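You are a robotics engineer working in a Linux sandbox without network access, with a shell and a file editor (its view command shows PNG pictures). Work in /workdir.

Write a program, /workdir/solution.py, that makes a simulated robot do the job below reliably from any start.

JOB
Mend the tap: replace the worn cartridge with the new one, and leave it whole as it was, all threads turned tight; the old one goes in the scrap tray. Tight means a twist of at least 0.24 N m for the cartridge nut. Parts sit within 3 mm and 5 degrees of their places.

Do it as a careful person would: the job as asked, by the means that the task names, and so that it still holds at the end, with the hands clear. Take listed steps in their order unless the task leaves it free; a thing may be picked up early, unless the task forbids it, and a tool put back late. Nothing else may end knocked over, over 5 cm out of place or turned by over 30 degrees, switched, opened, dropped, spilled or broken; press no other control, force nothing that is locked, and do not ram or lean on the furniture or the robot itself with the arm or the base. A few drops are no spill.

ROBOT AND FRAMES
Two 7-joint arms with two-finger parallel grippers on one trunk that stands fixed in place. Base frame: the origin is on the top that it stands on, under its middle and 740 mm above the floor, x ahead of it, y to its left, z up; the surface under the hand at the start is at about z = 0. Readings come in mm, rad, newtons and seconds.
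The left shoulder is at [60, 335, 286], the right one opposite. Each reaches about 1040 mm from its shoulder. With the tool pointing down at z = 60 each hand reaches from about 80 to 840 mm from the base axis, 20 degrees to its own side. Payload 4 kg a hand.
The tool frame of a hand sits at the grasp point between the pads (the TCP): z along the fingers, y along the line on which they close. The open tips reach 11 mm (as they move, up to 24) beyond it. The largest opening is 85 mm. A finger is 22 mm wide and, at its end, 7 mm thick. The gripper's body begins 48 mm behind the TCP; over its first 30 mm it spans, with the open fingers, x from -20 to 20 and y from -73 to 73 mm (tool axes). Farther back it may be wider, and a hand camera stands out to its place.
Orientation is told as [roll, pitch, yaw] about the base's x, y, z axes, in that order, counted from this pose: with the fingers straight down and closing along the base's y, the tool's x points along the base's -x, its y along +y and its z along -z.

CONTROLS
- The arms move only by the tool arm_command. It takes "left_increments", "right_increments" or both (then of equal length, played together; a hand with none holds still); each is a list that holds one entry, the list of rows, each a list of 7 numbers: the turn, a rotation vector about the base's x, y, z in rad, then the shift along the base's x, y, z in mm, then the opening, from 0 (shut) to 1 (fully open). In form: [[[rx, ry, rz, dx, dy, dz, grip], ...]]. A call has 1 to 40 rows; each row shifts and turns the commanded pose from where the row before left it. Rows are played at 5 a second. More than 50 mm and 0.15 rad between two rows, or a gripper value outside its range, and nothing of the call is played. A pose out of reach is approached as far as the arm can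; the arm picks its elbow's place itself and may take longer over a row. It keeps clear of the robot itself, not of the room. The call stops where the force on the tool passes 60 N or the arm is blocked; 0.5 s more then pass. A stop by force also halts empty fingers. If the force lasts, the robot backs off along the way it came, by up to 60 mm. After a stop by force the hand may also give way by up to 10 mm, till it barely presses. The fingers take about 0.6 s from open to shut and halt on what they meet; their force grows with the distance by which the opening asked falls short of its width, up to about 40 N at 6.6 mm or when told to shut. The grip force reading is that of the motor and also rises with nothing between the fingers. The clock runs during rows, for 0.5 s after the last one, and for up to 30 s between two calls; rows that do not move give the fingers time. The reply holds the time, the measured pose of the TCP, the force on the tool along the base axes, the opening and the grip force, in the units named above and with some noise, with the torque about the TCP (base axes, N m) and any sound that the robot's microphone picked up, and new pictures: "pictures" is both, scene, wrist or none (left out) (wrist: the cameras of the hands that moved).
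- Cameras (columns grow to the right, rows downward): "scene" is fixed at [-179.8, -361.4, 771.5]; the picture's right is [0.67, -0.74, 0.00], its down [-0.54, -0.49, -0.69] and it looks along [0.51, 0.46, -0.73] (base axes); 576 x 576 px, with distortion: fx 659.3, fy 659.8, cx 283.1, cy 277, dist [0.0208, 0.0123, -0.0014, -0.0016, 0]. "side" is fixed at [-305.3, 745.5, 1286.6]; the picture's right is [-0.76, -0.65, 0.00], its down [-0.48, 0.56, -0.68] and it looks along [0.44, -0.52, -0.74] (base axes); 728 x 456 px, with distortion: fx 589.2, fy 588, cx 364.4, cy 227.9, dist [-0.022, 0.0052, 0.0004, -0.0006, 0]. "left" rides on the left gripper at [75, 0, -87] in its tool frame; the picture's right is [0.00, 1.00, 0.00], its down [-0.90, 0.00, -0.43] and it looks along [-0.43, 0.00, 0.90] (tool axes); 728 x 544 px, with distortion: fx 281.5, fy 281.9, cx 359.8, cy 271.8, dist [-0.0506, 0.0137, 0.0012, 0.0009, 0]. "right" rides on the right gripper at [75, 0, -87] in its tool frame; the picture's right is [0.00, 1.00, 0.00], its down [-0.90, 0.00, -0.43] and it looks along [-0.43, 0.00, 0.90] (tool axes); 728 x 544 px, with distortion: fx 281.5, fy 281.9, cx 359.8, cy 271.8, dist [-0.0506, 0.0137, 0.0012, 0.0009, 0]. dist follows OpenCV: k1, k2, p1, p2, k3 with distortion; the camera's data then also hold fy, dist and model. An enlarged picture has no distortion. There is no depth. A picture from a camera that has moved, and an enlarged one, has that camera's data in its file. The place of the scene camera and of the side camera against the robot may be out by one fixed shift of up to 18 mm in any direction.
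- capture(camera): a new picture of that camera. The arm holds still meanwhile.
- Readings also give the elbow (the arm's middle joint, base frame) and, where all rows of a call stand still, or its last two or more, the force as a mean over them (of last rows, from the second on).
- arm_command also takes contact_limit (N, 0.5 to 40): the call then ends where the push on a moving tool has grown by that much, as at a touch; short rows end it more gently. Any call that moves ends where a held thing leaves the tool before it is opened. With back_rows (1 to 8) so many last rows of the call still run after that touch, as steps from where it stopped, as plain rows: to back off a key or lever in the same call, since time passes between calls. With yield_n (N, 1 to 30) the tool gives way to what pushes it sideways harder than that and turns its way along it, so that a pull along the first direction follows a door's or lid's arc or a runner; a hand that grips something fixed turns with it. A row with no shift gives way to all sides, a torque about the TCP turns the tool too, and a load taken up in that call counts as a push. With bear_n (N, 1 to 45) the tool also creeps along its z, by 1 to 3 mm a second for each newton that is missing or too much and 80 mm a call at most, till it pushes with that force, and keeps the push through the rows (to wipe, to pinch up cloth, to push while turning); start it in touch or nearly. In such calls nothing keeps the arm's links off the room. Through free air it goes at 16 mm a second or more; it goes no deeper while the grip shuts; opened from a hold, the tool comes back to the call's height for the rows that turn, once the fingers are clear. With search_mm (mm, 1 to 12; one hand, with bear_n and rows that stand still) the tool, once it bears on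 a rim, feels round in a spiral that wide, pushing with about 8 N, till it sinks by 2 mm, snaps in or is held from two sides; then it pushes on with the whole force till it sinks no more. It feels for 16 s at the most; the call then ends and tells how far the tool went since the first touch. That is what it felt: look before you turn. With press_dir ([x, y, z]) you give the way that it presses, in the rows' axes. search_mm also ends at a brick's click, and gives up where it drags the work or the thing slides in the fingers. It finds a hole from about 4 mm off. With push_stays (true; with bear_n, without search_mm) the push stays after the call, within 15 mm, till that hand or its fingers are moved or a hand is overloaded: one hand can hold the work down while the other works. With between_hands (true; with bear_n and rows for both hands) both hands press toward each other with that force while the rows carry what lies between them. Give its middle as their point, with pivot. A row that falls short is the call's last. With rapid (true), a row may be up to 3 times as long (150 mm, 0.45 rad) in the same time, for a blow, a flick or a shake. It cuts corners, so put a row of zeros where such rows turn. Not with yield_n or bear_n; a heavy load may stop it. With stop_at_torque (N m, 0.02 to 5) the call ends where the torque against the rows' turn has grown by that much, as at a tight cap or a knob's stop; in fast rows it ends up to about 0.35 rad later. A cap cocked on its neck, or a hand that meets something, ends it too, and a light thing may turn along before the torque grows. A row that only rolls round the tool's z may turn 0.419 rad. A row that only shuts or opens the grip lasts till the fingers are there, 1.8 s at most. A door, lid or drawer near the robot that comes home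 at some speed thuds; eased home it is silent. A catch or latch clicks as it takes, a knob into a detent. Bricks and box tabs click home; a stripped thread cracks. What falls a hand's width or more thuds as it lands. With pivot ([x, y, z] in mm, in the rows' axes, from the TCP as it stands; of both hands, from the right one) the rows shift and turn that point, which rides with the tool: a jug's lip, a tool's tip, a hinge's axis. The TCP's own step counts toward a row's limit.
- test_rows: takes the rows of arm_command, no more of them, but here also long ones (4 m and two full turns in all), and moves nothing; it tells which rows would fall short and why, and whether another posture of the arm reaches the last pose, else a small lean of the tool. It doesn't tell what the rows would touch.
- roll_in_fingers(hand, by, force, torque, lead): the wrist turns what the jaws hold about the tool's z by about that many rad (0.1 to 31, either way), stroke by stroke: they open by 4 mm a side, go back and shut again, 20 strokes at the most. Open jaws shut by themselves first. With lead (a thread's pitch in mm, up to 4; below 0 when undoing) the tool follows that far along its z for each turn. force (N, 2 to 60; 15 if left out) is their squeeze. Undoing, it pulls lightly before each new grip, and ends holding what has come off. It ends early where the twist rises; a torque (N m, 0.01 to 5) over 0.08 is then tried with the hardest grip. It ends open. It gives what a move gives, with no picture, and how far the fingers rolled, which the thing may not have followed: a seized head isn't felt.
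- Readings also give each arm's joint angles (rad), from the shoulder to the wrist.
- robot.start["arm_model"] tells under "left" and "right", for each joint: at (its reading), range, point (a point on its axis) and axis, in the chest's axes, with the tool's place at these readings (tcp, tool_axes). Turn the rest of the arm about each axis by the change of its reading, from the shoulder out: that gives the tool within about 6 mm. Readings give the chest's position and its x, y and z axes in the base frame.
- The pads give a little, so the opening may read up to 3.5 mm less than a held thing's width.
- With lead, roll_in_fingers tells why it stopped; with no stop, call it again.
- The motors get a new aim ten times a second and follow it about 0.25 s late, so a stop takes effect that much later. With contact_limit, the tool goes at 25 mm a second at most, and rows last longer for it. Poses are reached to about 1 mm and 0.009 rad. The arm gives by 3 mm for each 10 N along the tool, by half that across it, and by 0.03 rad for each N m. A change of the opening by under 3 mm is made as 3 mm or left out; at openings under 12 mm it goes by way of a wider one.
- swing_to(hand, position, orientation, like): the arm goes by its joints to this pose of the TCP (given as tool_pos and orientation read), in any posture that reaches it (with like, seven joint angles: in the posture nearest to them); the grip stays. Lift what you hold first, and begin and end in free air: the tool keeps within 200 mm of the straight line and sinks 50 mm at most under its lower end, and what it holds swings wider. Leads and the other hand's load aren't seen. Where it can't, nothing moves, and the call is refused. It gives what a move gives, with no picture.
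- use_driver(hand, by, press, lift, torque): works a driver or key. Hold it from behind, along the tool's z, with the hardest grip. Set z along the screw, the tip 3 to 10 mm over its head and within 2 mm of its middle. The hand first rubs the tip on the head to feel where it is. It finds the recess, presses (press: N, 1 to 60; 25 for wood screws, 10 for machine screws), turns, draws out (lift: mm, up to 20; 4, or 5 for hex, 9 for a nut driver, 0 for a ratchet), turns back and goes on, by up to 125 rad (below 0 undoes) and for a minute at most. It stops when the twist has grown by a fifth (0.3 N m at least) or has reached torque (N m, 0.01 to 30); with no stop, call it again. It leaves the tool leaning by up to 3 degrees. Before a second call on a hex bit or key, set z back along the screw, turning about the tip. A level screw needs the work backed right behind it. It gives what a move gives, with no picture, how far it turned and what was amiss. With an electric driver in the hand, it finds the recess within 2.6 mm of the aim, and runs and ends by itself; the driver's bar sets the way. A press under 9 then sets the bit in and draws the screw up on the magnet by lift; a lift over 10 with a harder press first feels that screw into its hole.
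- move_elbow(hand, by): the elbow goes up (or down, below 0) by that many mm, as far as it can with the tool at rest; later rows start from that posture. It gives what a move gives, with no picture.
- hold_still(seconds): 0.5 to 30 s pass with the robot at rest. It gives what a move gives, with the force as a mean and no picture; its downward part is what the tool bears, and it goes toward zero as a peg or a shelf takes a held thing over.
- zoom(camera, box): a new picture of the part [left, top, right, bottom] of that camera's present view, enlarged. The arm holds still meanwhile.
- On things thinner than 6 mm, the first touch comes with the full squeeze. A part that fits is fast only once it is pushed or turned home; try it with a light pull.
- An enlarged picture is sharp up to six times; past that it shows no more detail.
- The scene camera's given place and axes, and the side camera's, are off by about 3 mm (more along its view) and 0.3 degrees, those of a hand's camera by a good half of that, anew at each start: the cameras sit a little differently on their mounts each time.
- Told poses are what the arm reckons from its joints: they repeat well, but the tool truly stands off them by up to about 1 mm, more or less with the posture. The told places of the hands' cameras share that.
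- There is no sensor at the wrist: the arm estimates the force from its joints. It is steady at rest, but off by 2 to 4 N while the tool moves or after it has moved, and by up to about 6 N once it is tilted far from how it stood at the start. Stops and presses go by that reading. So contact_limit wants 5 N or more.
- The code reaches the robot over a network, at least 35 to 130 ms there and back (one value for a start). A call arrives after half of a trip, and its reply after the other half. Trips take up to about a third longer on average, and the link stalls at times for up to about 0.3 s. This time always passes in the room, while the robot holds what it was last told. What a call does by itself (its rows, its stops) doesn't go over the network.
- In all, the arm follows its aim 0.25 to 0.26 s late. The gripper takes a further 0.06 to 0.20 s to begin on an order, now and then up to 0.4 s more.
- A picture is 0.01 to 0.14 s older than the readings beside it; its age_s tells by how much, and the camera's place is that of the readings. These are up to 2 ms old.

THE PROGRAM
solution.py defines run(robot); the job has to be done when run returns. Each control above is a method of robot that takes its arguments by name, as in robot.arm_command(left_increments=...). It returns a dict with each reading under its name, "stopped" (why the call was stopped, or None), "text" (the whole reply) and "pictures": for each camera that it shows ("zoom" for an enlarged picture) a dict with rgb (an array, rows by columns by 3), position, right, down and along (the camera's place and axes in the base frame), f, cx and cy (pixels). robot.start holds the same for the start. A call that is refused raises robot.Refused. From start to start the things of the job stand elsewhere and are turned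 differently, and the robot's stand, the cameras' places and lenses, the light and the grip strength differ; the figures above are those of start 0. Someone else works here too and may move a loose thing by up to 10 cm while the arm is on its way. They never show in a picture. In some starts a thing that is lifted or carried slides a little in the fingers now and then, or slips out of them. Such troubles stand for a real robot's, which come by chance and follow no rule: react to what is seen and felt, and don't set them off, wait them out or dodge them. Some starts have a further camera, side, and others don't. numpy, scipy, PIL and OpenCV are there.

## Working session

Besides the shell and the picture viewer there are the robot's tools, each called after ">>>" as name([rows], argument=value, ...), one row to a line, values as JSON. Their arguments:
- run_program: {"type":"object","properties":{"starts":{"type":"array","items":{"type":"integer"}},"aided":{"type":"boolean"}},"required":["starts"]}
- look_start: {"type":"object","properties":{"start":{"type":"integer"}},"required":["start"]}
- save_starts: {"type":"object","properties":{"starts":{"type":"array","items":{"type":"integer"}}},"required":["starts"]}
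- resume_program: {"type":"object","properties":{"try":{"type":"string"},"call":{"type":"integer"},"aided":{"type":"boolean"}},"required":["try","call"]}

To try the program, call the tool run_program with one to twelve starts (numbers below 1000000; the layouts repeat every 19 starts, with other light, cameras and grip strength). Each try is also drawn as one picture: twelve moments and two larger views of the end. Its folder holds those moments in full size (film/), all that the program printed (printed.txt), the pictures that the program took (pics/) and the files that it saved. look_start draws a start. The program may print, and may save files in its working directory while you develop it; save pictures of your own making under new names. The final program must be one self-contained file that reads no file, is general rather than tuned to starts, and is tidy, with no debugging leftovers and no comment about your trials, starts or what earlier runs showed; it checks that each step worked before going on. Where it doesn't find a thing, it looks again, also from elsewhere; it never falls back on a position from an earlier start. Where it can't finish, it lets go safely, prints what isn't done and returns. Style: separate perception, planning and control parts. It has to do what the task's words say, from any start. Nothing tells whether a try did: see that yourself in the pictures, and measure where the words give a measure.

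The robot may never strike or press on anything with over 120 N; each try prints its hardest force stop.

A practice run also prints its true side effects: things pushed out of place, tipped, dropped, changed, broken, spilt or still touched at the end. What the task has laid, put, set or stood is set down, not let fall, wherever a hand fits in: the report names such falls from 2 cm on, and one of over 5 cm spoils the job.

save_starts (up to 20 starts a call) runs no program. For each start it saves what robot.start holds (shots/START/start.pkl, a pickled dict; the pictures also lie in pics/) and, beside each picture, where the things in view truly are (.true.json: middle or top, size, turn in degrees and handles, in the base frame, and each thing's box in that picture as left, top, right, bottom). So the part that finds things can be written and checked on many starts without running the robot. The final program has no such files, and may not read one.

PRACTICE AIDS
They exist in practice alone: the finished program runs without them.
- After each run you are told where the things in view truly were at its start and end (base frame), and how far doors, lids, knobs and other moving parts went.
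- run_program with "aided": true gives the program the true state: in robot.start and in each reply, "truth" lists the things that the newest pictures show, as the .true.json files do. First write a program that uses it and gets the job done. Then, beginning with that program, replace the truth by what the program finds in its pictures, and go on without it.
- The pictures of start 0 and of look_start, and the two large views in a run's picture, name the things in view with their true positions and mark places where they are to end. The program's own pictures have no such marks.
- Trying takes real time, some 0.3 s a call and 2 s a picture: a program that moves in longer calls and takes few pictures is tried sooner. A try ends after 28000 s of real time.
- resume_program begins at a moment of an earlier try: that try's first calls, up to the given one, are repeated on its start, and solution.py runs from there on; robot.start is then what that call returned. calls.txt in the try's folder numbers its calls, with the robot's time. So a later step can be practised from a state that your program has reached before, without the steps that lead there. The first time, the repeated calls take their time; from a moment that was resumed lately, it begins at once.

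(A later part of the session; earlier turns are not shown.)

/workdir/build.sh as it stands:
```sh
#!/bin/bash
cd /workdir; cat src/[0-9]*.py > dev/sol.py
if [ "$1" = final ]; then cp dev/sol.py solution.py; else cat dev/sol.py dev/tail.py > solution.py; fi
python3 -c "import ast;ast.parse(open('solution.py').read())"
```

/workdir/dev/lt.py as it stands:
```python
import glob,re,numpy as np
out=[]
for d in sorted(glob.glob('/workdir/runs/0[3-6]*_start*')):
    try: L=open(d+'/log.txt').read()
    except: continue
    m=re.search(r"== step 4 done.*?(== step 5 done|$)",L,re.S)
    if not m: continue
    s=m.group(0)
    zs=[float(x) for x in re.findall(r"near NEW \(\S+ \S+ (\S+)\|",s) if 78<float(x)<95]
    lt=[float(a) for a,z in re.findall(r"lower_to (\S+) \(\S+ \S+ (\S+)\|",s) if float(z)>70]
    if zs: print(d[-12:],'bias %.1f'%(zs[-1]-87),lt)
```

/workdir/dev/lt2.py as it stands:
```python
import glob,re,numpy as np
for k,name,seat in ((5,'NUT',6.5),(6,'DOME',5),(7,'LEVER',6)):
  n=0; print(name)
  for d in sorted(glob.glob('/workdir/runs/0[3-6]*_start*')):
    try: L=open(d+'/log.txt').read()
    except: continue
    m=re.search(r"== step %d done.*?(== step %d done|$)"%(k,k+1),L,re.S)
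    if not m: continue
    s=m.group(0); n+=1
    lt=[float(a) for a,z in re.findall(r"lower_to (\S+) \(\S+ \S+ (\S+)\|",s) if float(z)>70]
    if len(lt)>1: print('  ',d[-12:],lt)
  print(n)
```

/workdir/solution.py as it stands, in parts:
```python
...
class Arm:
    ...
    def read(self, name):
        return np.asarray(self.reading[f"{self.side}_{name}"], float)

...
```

```bash
cd /workdir; grep -n -B14 -A6 "Trying" runs/062_start139/log.txt | cut -c1-200; python dev/lt.py | tail -7; python dev/lt2.py | grep 062; grep -h calibrate runs/062*/log.txt
```

```text
188-    t301 l arm_ {} (321.20 120.84 150.88|y-166.7 t0.2) w39.2 F[ 0.1 -0.1 -1. ] q[ 0.88  0.29  0.25  2.11 -0.09  0.76 -0.81]  
189-    t302 l arm_ {} (321.30 120.44 211.58|y-166.6 t0.4) w39.2 F[ 1.4  1.7 -2.5] q[ 0.9   0.18  0.26  2.   -0.05  0.96 -0.85]  
190-    t303 l arm_ {} (321.30 120.54 211.38|y-166.6 t0.4) w60.3 F[ 1.3  1.7 -2.4] q[ 0.9   0.18  0.26  2.   -0.05  0.96 -0.85]  
191-  #27 near NEW (321.53 120.85 86.64|y0.6 t0.2) s=0.68  [0.2s]
192-== step 5 done (put in the new cartridge) call 203 t=303
193-  grasp ('NUT', ('w34 p0 c0.0', '(501.07 -78.21 29.37|y150.0 t0.0)')) [0.2s]
194-    t308 l arm_ {} (501.39 -78.75 88.45|y150.1 t0.0) w60.3 F[ 0.7  2.7 -0.9] q[ 0.79  0.89  0.08  1.2  -0.07  1.06 -0.18]  
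195-    t308 l arm_ {} (501.19 -78.75 88.45|y150.1 t0.0) w50.3 F[ 0.6  2.6 -1.4] q[ 0.79  0.89  0.08  1.2  -0.07  1.06 -0.18]  
196-  #28 standing NUT (501.00 -78.10 0.00|y30.0 t0.0) s=0.80  [0.2s]
197-    t310 l arm_ {} (500.95 -78.85 61.99|y150.1 t0.0) w50.3 F[-0.7  0.9 -0.4] q[ 0.79  0.92  0.08  1.22 -0.07  1.01 -0.18]  
198-    t312 l arm_ {'contact_limit': 9} (500.85 -77.65 28.89|y150.1 t0.0) w50.3 F[ 0.5  0.2 -1.4] q[ 0.78  0.97  0.07  1.24 -0.07  0.94 -0.18]  
199-    t313 l arm_ {} (501.35 -78.05 29.38|y150.1 t0.5) w50.3 F[-0.2  0.3 -2.3] q[ 0.78  0.98  0.07  1.22 -0.08  0.96 -0.17]  
200-    t314 l arm_ {} (501.05 -78.45 29.29|y150.1 t0.0) w50.3 F[ 0.4  1.  -3.7] q[ 0.78  0.97  0.07  1.23 -0.07  0.94 -0.18]  
201-    t315 l arm_ {} (501.15 -78.55 29.49|y150.1 t0.0) w0.0 F[ 0.4  1.1 -3.5] q[ 0.78  0.97  0.07  1.23 -0.07  0.94 -0.18]  
202:Trying again: the fingers did not close on the cartridge nut as they should.
203-    t316 l arm_ {} (501.15 -78.55 29.49|y150.1 t0.0) w30.0 F[ 0.3  1.2 -3.6] q[ 0.78  0.97  0.07  1.23 -0.07  0.94 -0.18]  
204-    t318 l arm_ {} (500.55 -78.15 89.39|y150.1 t0.2) w30.0 F[ 3.   0.9 -3. ] q[ 0.79  0.88  0.08  1.2  -0.07  1.06 -0.18]  
205-    t319 l arm_ {} (500.65 -78.15 89.19|y149.7 t0.0) w85.0 F[ 3.9  0.7 -3.7] q[ 0.78  0.89  0.07  1.2  -0.06  1.06 -0.18]  
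206-    t324 l arm_ {} (501.44 -79.75 145.09|y22.6 t0.0) w85.0 F[-0.4  0.1 -0.8] q[ 0.55  0.87 -0.44  1.11  0.35  1.23  1.78]  
207-    t329 l arm_ {} (500.00 -79.26 145.00|y137.2 t0.2) w85.0 F[ 1.9  3.4 -3.2] q[ 0.75  0.82  0.02  1.13 -0.01  1.19  0.01]  
208-    t334 l arm_ {} (499.25 -79.44 145.44|y-85.5 t0.1) w85.0 F[ 2.1  0.5 -2.5] q[ 1.01  0.87  0.58  1.14 -0.46  1.26 -2.11]  
--
287-== step 6 done (screw the nut tight) call 314 t=513
288-  grasp ('DOME', ('w48 p0 c0.0', '(380.90 381.23 25.36|y-172.5 t0.0)')) [0.6s]
289-    t518 l arm_ {} (381.52 382.18 85.45|y-172.3 t0.3) w50.0 F[ 2.   1.3 -1.8] q[-0.31  0.44 -0.2   2.2   0.17  0.53 -0.15]  
290-    t518 l arm_ {} (381.42 382.08 85.35|y-172.3 t0.3) w64.0 F[ 2.   1.3 -2. ] q[-0.31  0.44 -0.2   2.2   0.17  0.52 -0.15]  
291-  #39 standing DOME (380.83 381.72 -0.00|y59.8 t0.0) s=0.74  [0.1s]
292-    t520 l arm_ {} (380.52 381.54 56.85|y-172.8 t0.2) w64.0 F[ 1.8  0.9 -1.2] q[-0.29  0.51 -0.17  2.24  0.2   0.41 -0.17]  
293-    t522 l arm_ {'contact_limit': 9} (380.61 381.34 25.66|y-172.4 t0.3) w64.0 F[0.3 1.6 0.1] q[-0.24  0.59 -0.11  2.26  0.23  0.29 -0.2 ]  
294-    t523 l arm_ {} (381.01 382.34 24.95|y-172.3 t0.2) w64.0 F[ 0.9  1.1 -1. ] q[-0.26  0.6  -0.12  2.25  0.22  0.3  -0.19]  
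295-    t524 l arm_ {} (380.51 381.64 26.35|y-172.3 t0.1) w64.0 F[ 0.8  2.4 -2.5] q[-0.26  0.59 -0.12  2.26  0.22  0.3  -0.19]  
296-    t525 l arm_ {} (380.61 380.94 25.96|y-172.5 t0.2) w46.2 F[ 1.6  2.1 -2.9] q[-0.24  0.59 -0.11  2.26  0.23  0.3  -0.2 ]  
297-    t528 l arm_ {} (380.71 381.64 86.25|y-172.4 t0.0) w46.2 F[-0.8  3.4 -5.2] q[-0.3   0.43 -0.19  2.21  0.17  0.51 -0.15]  
298-  #40 held DOME (380.70 381.67 59.98|y59.5 t0.2) s=0.76 moved [-0.47 -0.15  0.18] [-0.01  0.22  0.6 ] [0.2s]
299-    t532 l arm_ {} (320.93 118.53 210.72|y126.9 t0.0) w46.2 F[ 2.6  3.1 -1.5] q[ 0.12  0.25 -0.67  1.98  0.18  0.98  0.05]  
300-  #41 held DOME (320.97 119.86 190.64|y-1.5 t0.5) s=0.76 moved [ 0.27 -0.04 -6.19] [ 0.01 -0.7   0.91] [0.2s]
301:Trying again: the dome cover can't be put there as it is held.
302-    t534 l arm_ {} (321.16 119.59 230.50|y127.0 t0.4) w46.2 F[-0.6  1.9 -4.3] q[ 0.12  0.22 -0.67  1.93  0.16  1.05  0.07]  
303-  parking (96, [(381, 380, 3.0), (381, 440, 3.2), (401, 320, 3.4)]) [0.0s]
304-    t538 l arm_ {} (379.20 380.16 83.90|y-142.7 t1.1) w45.9 F[-0.1  1.8  0. ] q[-0.25  0.43 -0.15  2.22  0.16  0.49 -0.67]  
305-  #42 held DOME (380.83 380.66 68.18|y89.3 t0.7) s=0.76 moved [ 0.1   0.01 -3.75] [0.05 0.39 0.44] [0.2s]
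306-    t540 l arm_ {} (381.59 379.37 84.45|y-142.5 t0.2) w45.9 F[ 0.   1.5 -2.5] q[-0.28  0.43 -0.16  2.21  0.14  0.51 -0.65]  
307-  #43 held DOME (381.57 379.79 68.03|y90.0 t0.0) s=0.76 moved [ 0.   -0.   -0.01] [0.02 0.05 0.25] [0.2s]
062_start131 bias -0.1 [0.57]
062_start134 bias -0.5 [-1.18]
062_start135 bias -0.5 [29.61, 29.61, -1.73]
062_start136 bias 0.1 [0.18]
062_start137 bias -0.6 [-1.25]
062_start138 bias -0.4 [-1.71]
062_start139 bias -0.4 [30.25, -1.66]
   062_start136 [9.26, 1.36]
  calibrate 9 [-0.99 -0.09  0.84] [0.07 0.07 0.06] [320.56 -79.04] 0.37
  calibrate 9 [ 0.22 -0.02 -0.13] [-0.03 -0.02 -0.01] [320.05 120.4 ] 0.14
  calibrate 9 [-3.08  0.29 -1.08] [-0.06 -0.07  0.  ] [319.87 119.81] 0.11
  calibrate 9 [-0.89  0.46 -4.37] [ 0.09 -0.02  0.03] [ 353.8  -183.95] 0.11
  calibrate 9 [ 1.07  0.52 -0.63] [-0.01  0.01  0.01] [268.9  -29.59] 0.19
  calibrate 9 [0.37 0.83 3.48] [-0.01  0.07 -0.01] [319.99  19.33] 0.24
  calibrate 9 [-0.03  0.07 -0.76] [0.08 0.15 0.06] [321.01 120.41] 0.11
```

View /workdir/runs/062_start139/film.png

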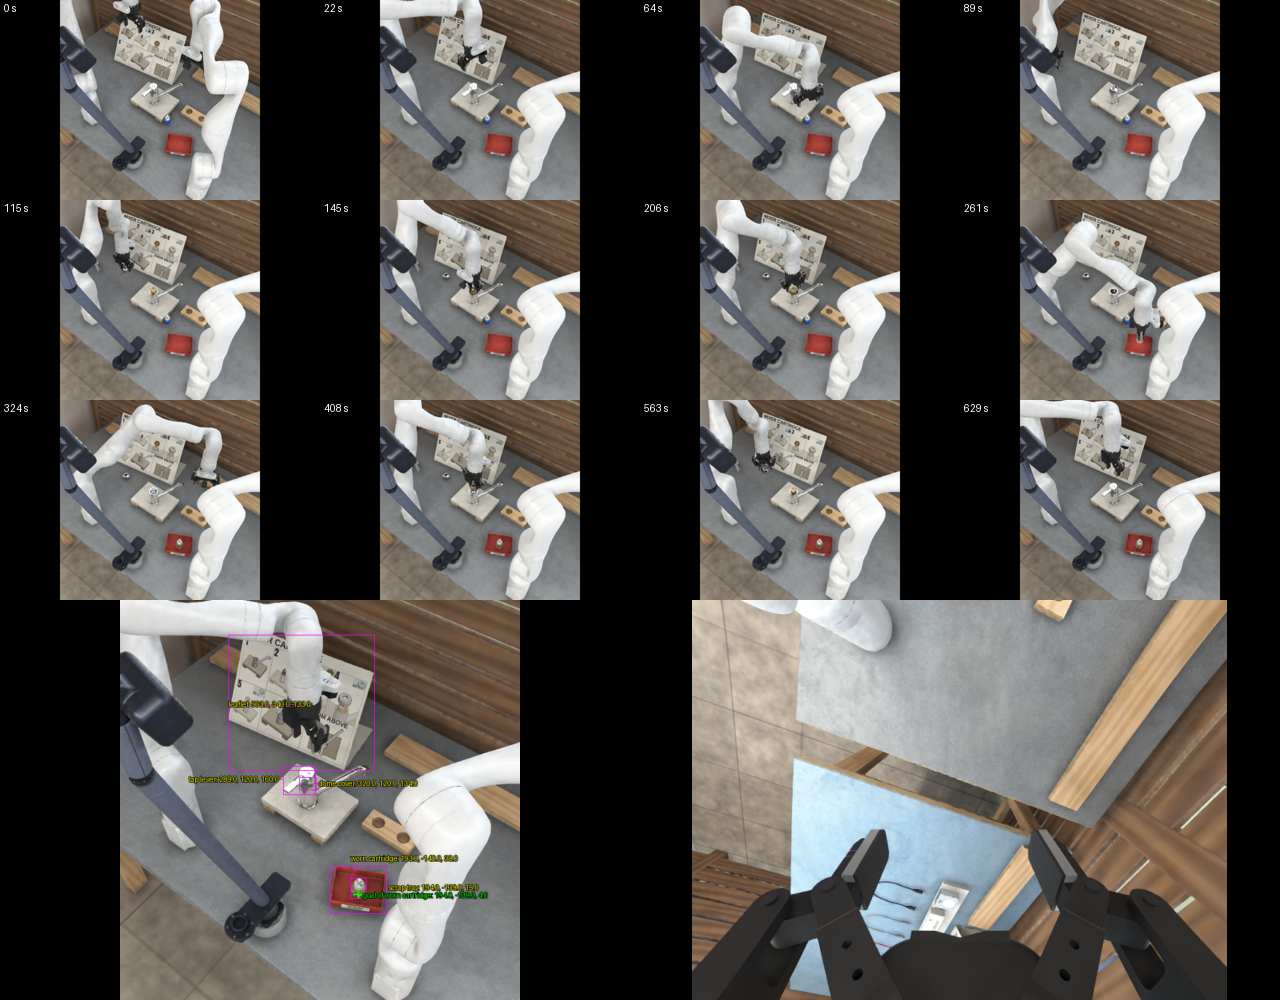

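```bash
cd /workdir; sed -n 307,345p runs/062_start139/log.txt | cut -c1-200; grep -n -B8 -A10 "lower_to 29.61" runs/062_start135/log.txt | cut -c1-300
```

```text
  #43 held DOME (381.57 379.79 68.03|y90.0 t0.0) s=0.76 moved [ 0.   -0.   -0.01] [0.02 0.05 0.25] [0.2s]
    t543 l arm_ {'contact_limit': 12} (379.69 380.67 36.13|y-142.6 t0.4) w45.9 F[ 0.6  2.4 -1. ] q[-0.23  0.56 -0.1   2.26  0.18  0.33 -0.68]  
  #44 held DOME (379.82 380.60 20.14|y89.6 t0.0) s=0.72 moved [ 0.05  0.   -0.04] [0.04 0.06 0.22] [0.2s]
    t544 l arm_ {} (381.67 379.95 36.38|y-142.4 t0.1) w45.9 F[ 0.4  2.  -3.7] q[-0.24  0.56 -0.11  2.25  0.17  0.34 -0.68]  
    t545 l arm_ {} (380.17 380.65 36.18|y-142.9 t0.2) w45.9 F[ 2.5  1.4 -3.7] q[-0.23  0.56 -0.1   2.26  0.18  0.33 -0.68]  
    t547 l arm_ {'contact_limit': 6} (380.96 379.65 22.88|y-142.3 t0.2) w45.9 F[ 0.2  2.4 -1.4] q[-0.21  0.6  -0.08  2.26  0.18  0.28 -0.69]  
  lower_to -1.51 (381.08 379.98 6.74|y90.2 t0.0) [2.2s]
    t548 l arm_ {} (380.77 379.65 22.78|y-142.4 t0.0) w62.2 F[ 1.7  2.1 -1.9] q[-0.22  0.6  -0.09  2.26  0.18  0.29 -0.69]  
    t550 l arm_ {} (381.16 379.35 82.78|y-142.3 t0.0) w62.2 F[ 1.5  0.9 -4.5] q[-0.27  0.44 -0.15  2.21  0.13  0.5  -0.64]  
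  #45 standing DOME (381.66 380.12 -0.00|y90.0 t0.0) s=0.77  [0.1s]
  grasp ('DOME', ('w48 p0 c0.0', '(381.66 380.12 25.36|y-142.5 t0.0)')) [0.6s]
    t552 l arm_ {} (381.88 380.08 85.06|y-142.3 t0.1) w62.2 F[ 0.5 -0.6 -5. ] q[-0.27  0.43 -0.15  2.21  0.13  0.51 -0.64]  
    t553 l arm_ {} (381.78 379.98 84.86|y-142.3 t0.1) w62.2 F[ 0.6 -0.6 -5.1] q[-0.27  0.43 -0.15  2.21  0.13  0.51 -0.64]  
  #46 standing DOME (381.85 380.34 -0.00|y90.0 t0.0) s=0.78  [0.1s]
    t554 l arm_ {} (381.63 380.87 57.01|y-142.8 t0.1) w65.1 F[-0.7  0.5 -1. ] q[-0.25  0.51 -0.13  2.23  0.15  0.42 -0.65]  
    t557 l arm_ {'contact_limit': 9} (381.41 380.37 25.61|y-142.3 t0.4) w65.1 F[ 0.1 -0.1 -2.3] q[-0.23  0.59 -0.09  2.26  0.17  0.29 -0.67]  
    t557 l arm_ {} (381.53 380.07 25.91|y-142.8 t0.2) w65.1 F[ 0.1  0.1 -1.7] q[-0.21  0.59 -0.08  2.26  0.17  0.3  -0.67]  
    t558 l arm_ {} (382.22 380.97 25.50|y-142.3 t0.3) w65.1 F[ 0.4 -0.2 -1. ] q[-0.22  0.59 -0.09  2.25  0.17  0.31 -0.67]  
    t560 l arm_ {} (382.02 379.97 25.60|y-142.2 t0.2) w46.2 F[ 0.6  0.6 -2. ] q[-0.23  0.59 -0.09  2.25  0.16  0.31 -0.67]  
    t563 l arm_ {} (382.22 380.47 85.50|y-142.2 t0.2) w46.2 F[ 0.4  0.9 -4.9] q[-0.27  0.43 -0.15  2.2   0.12  0.52 -0.62]  
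  #47 held DOME (382.31 380.26 53.92|y77.2 t2.0) s=0.82 moved [-0.72 -0.08  5.82] [-0.05  2.07 12.77] [0.2s]
    t568 l arm_ {} (322.77 114.51 216.29|y127.3 t2.1) w46.2 F[ 2.2  1.2 -3.9] q[ 0.13  0.28 -0.7   1.93  0.21  1.05 -0.01]  
  #48 held DOME (321.38 117.17 185.23|y-8.8 t0.2) s=0.78 moved [ 0.   -0.03 -0.01] [-0.04 -0.2   8.39] [0.2s]
    t570 l arm_ {'contact_limit': 12} (321.97 119.39 177.91|y127.0 t2.4) w46.2 F[ 1.8  1.2 -0.4] q[ 0.17  0.34 -0.67  2.    0.28  0.93 -0.06]  
  #49 held DOME (321.11 120.89 146.67|y-6.1 t0.0) s=0.81 moved [ 0.11 -0.01 -0.09] [-0.03  0.27  5.22] [0.2s]
    t571 l arm_ {} (321.46 119.55 178.25|y127.3 t2.2) w46.2 F[ 2.   1.3 -0.8] q[ 0.17  0.34 -0.66  2.    0.28  0.93 -0.07]  
    t572 l arm_ {} (321.26 118.95 178.46|y127.3 t177.2) w46.2 F[ 1.1  2.5 -1.4] q[ 0.19  0.34 -0.66  2.    0.29  0.94 -0.09]  
    t575 l arm_ {'contact_limit': 6} (321.06 119.15 157.75|y127.3 t2.4) w46.2 F[ 0.5  2.5 -1.1] q[ 0.2   0.38 -0.64  2.04  0.31  0.87 -0.11] stopped in row 12 (left hand): the force on the tool change
  lower_to 1.27 (320.56 120.44 126.47|y-0.4 t0.0) [5.0s]
    t576 l arm_ {} (320.96 119.15 157.75|y127.3 t2.4) w62.5 F[ 0.6  2.1 -2.2] q[ 0.2   0.38 -0.64  2.04  0.31  0.87 -0.11]  
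    t578 l arm_ {} (322.06 115.75 218.45|y127.3 t2.3) w62.5 F[ 2.3  2.2 -4.8] q[ 0.15  0.27 -0.68  1.92  0.22  1.05 -0.02]  
    t579 l arm_ {} (321.36 116.45 217.95|y127.3 t2.3) w22.6 F[ 2.9  1.3 -4.5] q[ 0.15  0.27 -0.68  1.92  0.22  1.05 -0.01]  
    t582 l arm_ {} (320.59 120.09 207.22|y180.0 t0.0) w22.6 F[ 0.8 -0.8 -2.1] q[ 0.26  0.23 -0.49  1.98  0.13  0.96 -0.82]  
    t583 l arm_ {} (320.99 120.50 175.11|y179.4 t0.0) w22.6 F[ 0.8  3.  -3.4] q[ 0.28  0.28 -0.48  2.04  0.17  0.85 -0.85]  
    t584 l arm_ {'contact_limit': 6} (321.59 120.20 169.41|y179.4 t0.0) w22.6 F[-0.1  3.7 -2.5] q[ 0.29  0.29 -0.47  2.05  0.18  0.83 -0.86] stopped in row 5 (left hand): the force on the tool changed
    t587 l arm_ {'contact_limit': 22} (321.79 120.00 168.11|y179.4 t0.3) w19.2 F[-0.6  2.5 -1.6] q[ 0.29  0.3  -0.47  2.06  0.18  0.83 -0.86] stopped in row 10 (left hand): the force on the tool chang
    t589 l arm_ {} (320.49 121.00 187.42|y179.4 t0.3) w21.8 F[ 2.7  1.6 -5.6] q[ 0.27  0.26 -0.48  2.02  0.15  0.9  -0.83]  
    t590 l arm_ {} (321.49 120.39 228.21|y179.9 t0.2) w21.8 F[ 0.5  2.8 -5.2] q[ 0.26  0.2  -0.49  1.94  0.11  1.03 -0.8 ]  
    t591 l arm_ {} (321.59 120.39 227.91|y179.9 t0.2) w59.9 F[ 0.7  2.6 -5.4] q[ 0.26  0.2  -0.49  1.94  0.11  1.03 -0.8 ]  
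179-  #23 held NEW (553.23 -47.28 58.29|y-162.8 t1.2) s=0.73 moved [-0.43 -0.02  0.21] [-0.06 -1.25 -0.61] [0.2s]
180-    t294 r arm_ {} (321.33 118.86 213.35|y-23.5 t1.3) w24.0 F[ 0.1 -0.9 -2.3] q[ 0.7   0.65 -0.58  1.35  0.34  1.24  1.44]  
181-  #24 held NEW (319.76 119.02 146.65|y-1.0 t0.9) s=0.71 moved [-0.33  0.    0.86] [0.02 0.66 0.64] [0.2s]
182-    t296 r arm_ {'contact_limit': 12} (320.22 120.03 199.77|y-22.4 t0.3) w24.0 F[ 1.6 -0.3 -1. ] q[ 0.72  0.66 -0.57  1.39  0.36  1.19  1.43]  
183-  #25 held NEW (320.66 120.30 133.21|y0.3 t0.0) s=0.71 moved [ 0.15 -0.   -0.25] [ 0.02 -0.01 -0.26] [0.3s]
184-    t297 r arm_ {} (319.31 119.24 199.70|y-23.1 t0.6) w24.0 F[ 2.2 -0.9 -1. ] q[ 0.72  0.66 -0.57  1.38  0.35  1.2   1.42]  
185-    t298 r arm_ {} (319.70 120.54 198.70|y-22.9 t0.4) w24.0 F[ 1.6 -0.7 -0.2] q[ 0.72  0.66 -0.57  1.39  0.36  1.19  1.42]  
186-    t300 r arm_ {'contact_limit': 6} (320.30 119.84 183.10|y-23.0 t0.5) w24.0 F[ 0.8 -0.3 -2.1] q[ 0.72  0.67 -0.56  1.42  0.37  1.15  1.41] stopped in row 11 (right hand): the force on the tool changed by as much as was asked; the commanded 
187:  lower_to 29.61 (320.46 120.11 116.61|y-0.3 t0.0) [4.2s]
188-    t302 r arm_ {'contact_limit': 6} (320.20 120.14 183.10|y-23.0 t0.4) w24.0 F[ 0.4 -0.9 -2.1] q[ 0.72  0.68 -0.56  1.42  0.37  1.15  1.41] stopped in row 3 (right hand): the force on the tool changed by as much as was asked; the commanded  
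189:  lower_to 29.61 (320.48 120.36 116.61|y-0.3 t0.0) [1.5s]
190-    t303 r arm_ {} (320.30 120.64 199.90|y-23.0 t0.4) w24.0 F[ 1.1  1.8 -2.3] q[ 0.72  0.66 -0.57  1.39  0.36  1.2   1.42]  
191-    t304 r arm_ {'contact_limit': 12} (319.40 119.94 199.10|y-22.5 t0.5) w24.0 F[ 0.8  1.9 -3.1] q[ 0.72  0.67 -0.57  1.38  0.36  1.21  1.42]  
192-  #26 held NEW (319.57 119.46 132.57|y0.2 t0.0) s=0.70 moved [-0.16  0.01  0.34] [0.01 0.12 0.05] [0.2s]
193-    t305 r arm_ {} (319.89 119.75 199.59|y-22.9 t0.2) w24.0 F[ 2.2  0.9 -2.2] q[ 0.72  0.66 -0.57  1.4   0.36  1.19  1.42]  
194-    t306 r arm_ {} (319.89 119.85 199.79|y-23.0 t0.2) w24.0 F[ 2.2  0.9 -2.3] q[ 0.72  0.66 -0.57  1.39  0.36  1.19  1.42]  
195-    t311 r arm_ {'contact_limit': 8} (319.90 119.35 152.09|y-23.1 t0.1) w24.0 F[ 1.5  0.9 -1.1] q[ 0.73  0.71 -0.55  1.46  0.39  1.08  1.39]  
196-  lower_to -1.73 (320.25 119.09 85.27|y-0.4 t0.0) [7.1s]
197-    t312 r arm_ {} (319.00 119.85 152.19|y-23.1 t0.2) w40.4 F[ 0.6  1.  -0.6] q[ 0.73  0.71 -0.55  1.46  0.39  1.09  1.38]  
198-    t314 r arm_ {} (320.00 119.65 212.19|y-23.1 t0.2) w40.4 F[ 0.4  2.  -1.6] q[ 0.72  0.65 -0.58  1.36  0.36  1.24  1.42]  
199-    t315 r arm_ {} (320.10 119.75 212.09|y-23.1 t0.2) w60.4 F[ 0.3  1.9 -1.2] q[ 0.72  0.65 -0.58  1.36  0.36  1.24  1.42]  
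```

```bash
cd /workdir; ./build.sh final; wc -l solution.py; python -c "import ast;ast.parse(open('solution.py').read())"; grep -n "open(\|pickle\|import " solution.py
```

```text
2401 solution.py
6:import contextlib
7:import functools
8:import itertools
9:import re
10:from collections import namedtuple
12:import cv2
13:import numpy as np
14:from scipy.optimize import least_squares
15:from scipy.spatial.transform import Rotation
```

>>> run_program(starts=[140,141,142,143,144,145,146])

```text
start 140: the program ran to its end; ended at 518 s after 343 calls; force stops 0; side effects: none; picture: runs/063_start140/film.png
truly, at the start (base frame, mm): new cartridge middle [526.0, -124.0, 34.0], turned 44.0 degrees; dome cover middle [320.0, 120.0, 134.0], turned -90.0 degrees; tap lever middle [289.0, 120.0, 160.0], turned -90.0 degrees; scrap top [163.0, -150.0, 4.0], turned -78.0 degrees; scrap tray middle [163.0, -150.0, 15.0], turned -78.0 degrees
truly, at the end (base frame, mm): new cartridge middle [320.0, 120.0, 121.0], turned -91.0 degrees; cartridge nut middle [320.0, 120.0, 130.0], turned -126.0 degrees; dome cover middle [320.0, 120.0, 134.0], turned -90.0 degrees; tap lever middle [289.0, 121.0, 160.0], turned -90.0 degrees; worn cartridge middle [163.0, -151.0, 38.0], turned -119.0 degrees; scrap top [163.0, -150.0, 4.0], turned -78.0 degrees; scrap tray middle [163.0, -150.0, 15.0], turned -78.0 degrees; leaflet middle [624.0, 337.0, 133.0], turned -102.0 degrees
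The tap is mended.

start 141: the program ran to its end; ended at 586 s after 375 calls; force stops 0; side effects: none; picture: runs/063_start141/film.png
truly, at the start (base frame, mm): new cartridge middle [250.0, -147.0, 17.0], turned -138.0 degrees; dome cover middle [240.0, 71.0, 134.0], turned -135.0 degrees; tap lever middle [218.0, 93.0, 160.0], turned -135.0 degrees; scrap top [84.0, 164.0, 4.0], turned -114.0 degrees; leaflet middle [623.0, -31.0, 133.0], turned -141.0 degrees
truly, at the end (base frame, mm): new cartridge middle [241.0, 71.0, 121.0], turned -136.0 degrees; cartridge nut middle [240.0, 71.0, 130.0], turned -158.0 degrees; dome cover middle [240.0, 71.0, 134.0], turned -135.0 degrees; tap lever middle [218.0, 93.0, 160.0], turned -135.0 degrees; worn cartridge middle [97.0, 159.0, 38.0], turned -159.0 degrees; scrap top [84.0, 164.0, 4.0], turned -114.0 degrees; scrap tray middle [84.0, 164.0, 15.0], turned -114.0 degrees; pine offcut middle [226.0, -424.0, 10.0], turned -136.0 degrees; leaflet middle [623.0, -31.0, 133.0], turned -141.0 degrees
The tap is mended.

start 142: the program ran to its end; ended at 524 s after 342 calls; force stops 0; side effects: none; picture: runs/063_start142/film.png
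truly, at the start (base frame, mm): new cartridge middle [217.0, -106.0, 34.0], turned -130.0 degrees; dome cover middle [320.0, -80.0, 134.0], turned -90.0 degrees; tap lever middle [289.0, -80.0, 160.0], turned -90.0 degrees; scrap top [69.0, -157.0, 4.0], turned -101.0 degrees; leaflet middle [632.0, 102.0, 133.0], turned -99.0 degrees
truly, at the end (base frame, mm): new cartridge middle [320.0, -80.0, 121.0], turned -89.0 degrees; dome cover middle [320.0, -80.0, 134.0], turned -95.0 degrees; tap lever middle [289.0, -80.0, 160.0], turned -89.0 degrees; worn cartridge middle [68.0, -156.0, 38.0], turned -147.0 degrees; scrap top [69.0, -157.0, 4.0], turned -101.0 degrees; scrap tray middle [69.0, -157.0, 15.0], turned -101.0 degrees; leaflet middle [632.0, 102.0, 133.0], turned -99.0 degrees
Trying again: the cartridge nut has slipped out of the fingers.
The tap is mended.

start 143: the program ran to its end; ended at 494 s after 321 calls; force stops 0; side effects: none; picture: runs/063_start143/film.png
truly, at the start (base frame, mm): new cartridge middle [347.0, 77.0, 34.0], turned -86.0 degrees; dome cover middle [320.0, 220.0, 134.0], turned -90.0 degrees; tap lever middle [289.0, 220.0, 160.0], turned -90.0 degrees; scrap top [44.0, 169.0, 4.0], turned -79.0 degrees; leaflet middle [606.0, 405.0, 133.0], turned -100.0 degrees
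truly, at the end (base frame, mm): new cartridge middle [320.0, 220.0, 121.0], turned -92.0 degrees; cartridge nut middle [320.0, 220.0, 130.0], turned -115.0 degrees; dome cover middle [320.0, 220.0, 134.0], turned -81.0 degrees; tap lever middle [289.0, 220.0, 160.0], turned -90.0 degrees; worn cartridge middle [51.0, 141.0, 38.0], turned -169.0 degrees; scrap top [44.0, 169.0, 4.0], turned -79.0 degrees; leaflet middle [606.0, 405.0, 133.0], turned -100.0 degrees; scrap tray middle [44.0, 169.0, 15.0], turned -79.0 degrees
The tap is mended.

start 144: the program ran to its end; ended at 466 s after 324 calls; force stops 0; side effects: none; picture: runs/063_start144/film.png
truly, at the start (base frame, mm): new cartridge middle [290.0, -115.0, 34.0], turned -21.0 degrees; dome cover middle [270.0, 70.0, 134.0], turned -90.0 degrees; tap lever middle [239.0, 70.0, 160.0], turned -90.0 degrees; scrap top [39.0, -166.0, 4.0], turned -113.0 degrees; leaflet middle [514.0, 272.0, 133.0], turned -80.0 degrees; pine offcut middle [610.0, -290.0, 10.0], turned -91.0 degrees
truly, at the end (base frame, mm): new cartridge middle [270.0, 70.0, 121.0], turned -91.0 degrees; dome cover middle [270.0, 70.0, 134.0], turned -90.0 degrees; tap lever middle [239.0, 70.0, 160.0], turned -90.0 degrees; worn cartridge middle [39.0, -168.0, 38.0], turned -115.0 degrees; scrap top [39.0, -166.0, 4.0], turned -113.0 degrees; leaflet middle [514.0, 272.0, 133.0], turned -80.0 degrees; scrap tray middle [39.0, -166.0, 15.0], turned -113.0 degrees
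The tap is mended.

start 145: the program ran to its end; ended at 496 s after 330 calls; force stops 0; side effects: none; picture: runs/063_start145/film.png
truly, at the start (base frame, mm): new cartridge middle [262.0, 59.0, 34.0], turned 15.0 degrees; dome cover middle [270.0, 270.0, 134.0], turned -90.0 degrees; tap lever middle [239.0, 270.0, 160.0], turned -90.0 degrees; scrap top [2.0, 151.0, 4.0], turned -55.0 degrees; leaflet middle [557.0, 454.0, 133.0], turned -105.0 degrees; pine offcut middle [610.0, -90.0, 10.0], turned -91.0 degrees
truly, at the end (base frame, mm): new cartridge middle [270.0, 270.0, 121.0], turned -88.0 degrees; dome cover middle [270.0, 270.0, 134.0], turned -91.0 degrees; tap lever middle [239.0, 271.0, 160.0], turned -91.0 degrees; worn cartridge middle [2.0, 151.0, 38.0], turned -52.0 degrees; scrap top [2.0, 151.0, 4.0], turned -55.0 degrees; leaflet middle [557.0, 454.0, 133.0], turned -105.0 degrees; scrap tray middle [2.0, 151.0, 15.0], turned -55.0 degrees
The tap is mended.

start 146: the program ran to its end; ended at 704 s after 400 calls; force stops 0; side effects: none; picture: runs/063_start146/film.png
truly, at the start (base frame, mm): new cartridge middle [448.0, -128.0, 34.0], turned 133.0 degrees; dome cover middle [320.0, 120.0, 134.0], turned -90.0 degrees; tap lever middle [289.0, 120.0, 160.0], turned -90.0 degrees; scrap top [171.0, -95.0, 4.0], turned -68.0 degrees; leaflet middle [578.0, 324.0, 133.0], turned -81.0 degrees; scrap tray middle [171.0, -95.0, 15.0], turned -68.0 degrees
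truly, at the end (base frame, mm): new cartridge middle [486.0, -183.0, 34.0], turned 138.0 degrees; cartridge nut middle [300.0, -140.0, 8.0], turned -90.0 degrees; dome cover middle [380.0, 380.0, 9.0], turned -30.0 degrees; tap lever middle [325.0, 594.0, 16.0], turned -30.0 degrees; worn cartridge middle [171.0, -97.0, 38.0], turned -110.0 degrees; scrap top [171.0, -95.0, 4.0], turned -68.0 degrees; pine offcut middle [660.0, -240.0, 10.0], turned -91.0 degrees; scrap tray middle [171.0, -95.0, 15.0], turned -68.0 degrees
Trying again: the new cartridge is not where it was.
Trying again: the hand ended 52 mm and 0.07 rad from its aim.
Trying again: the hand ended 54 mm and 0.14 rad from its aim.
Trying again: the hand ended 133 mm and 0.12 rad from its aim.
Trying again: the hand ended 55 mm and 0.17 rad from its aim.
Trying again: the hand ended 54 mm and 0.16 rad from its aim.
Trying again: the hand ended 51 mm and 0.07 rad from its aim.
Trying again: the hand ended 133 mm and 0.13 rad from its aim.
Trying again: the hand ended 132 mm and 0.13 rad from its aim.
Trying again: the hand ended 133 mm and 0.13 rad from its aim.
Could not put in the new cartridge: it did not work in 10 tries.
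Not done: put in the new cartridge; screw the nut tight; push on the dome cover; push on the lever.
```

```bash
cd /workdir; sed -n 255,400p runs/063_start146/calls.txt | cut -c1-170 | head -90; ./build.sh
```

```text
255 410.0 s zoom
256 410.1 s test_rows
257 414.7 s arm_command
258 414.8 s zoom
259 414.9 s test_rows
260 418.9 s arm_command
261 418.9 s zoom
262 424.3 s test_rows
263 432.7 s arm_command
264 432.7 s capture
265 432.9 s test_rows
266 437.4 s arm_command
267 437.5 s capture
268 437.6 s test_rows
269 442.2 s arm_command
270 442.2 s capture
271 442.9 s test_rows
272 451.1 s arm_command
273 452.9 s arm_command
274 453.7 s arm_command
275 455.2 s arm_command
276 456.0 s arm_command
277 456.1 s test_rows
278 458.1 s arm_command
279 458.2 s zoom
280 458.3 s test_rows
281 462.9 s arm_command
282 462.9 s zoom
283 463.1 s test_rows
284 467.1 s arm_command
285 467.1 s zoom
286 472.3 s test_rows
287 480.7 s arm_command
288 480.7 s capture
289 480.9 s test_rows
290 485.4 s arm_command
291 485.5 s capture
292 485.6 s test_rows
293 490.2 s arm_command
294 490.2 s capture
295 490.9 s test_rows
296 499.1 s arm_command
297 500.9 s arm_command
298 501.7 s arm_command
299 503.2 s arm_command
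300 504.0 s arm_command
301 504.1 s test_rows
302 506.1 s arm_command
303 506.1 s zoom
304 508.0 s move_elbow
305 508.1 s test_rows
306 512.7 s arm_command
307 512.8 s zoom
308 512.9 s test_rows
309 516.9 s arm_command
310 516.9 s zoom
311 522.0 s test_rows
312 530.4 s arm_command
313 530.5 s capture
314 530.6 s test_rows
315 535.2 s arm_command
316 535.2 s capture
317 535.4 s test_rows
318 539.9 s arm_command
319 540.0 s capture
320 540.7 s test_rows
321 551.9 s arm_command
322 553.7 s arm_command
323 554.5 s arm_command
324 556.1 s arm_command
325 556.8 s arm_command
326 557.0 s test_rows
327 558.9 s arm_command
328 559.0 s zoom
329 562.0 s move_elbow
330 562.1 s test_rows
331 566.7 s arm_command
332 566.8 s zoom
333 566.9 s test_rows
334 570.9 s arm_command
335 571.0 s zoom
336 576.4 s test_rows
337 584.8 s arm_command
338 584.9 s capture
339 585.0 s test_rows
340 589.5 s arm_command
341 589.6 s capture
342 589.7 s test_rows
343 594.3 s arm_command
344 594.4 s capture
```

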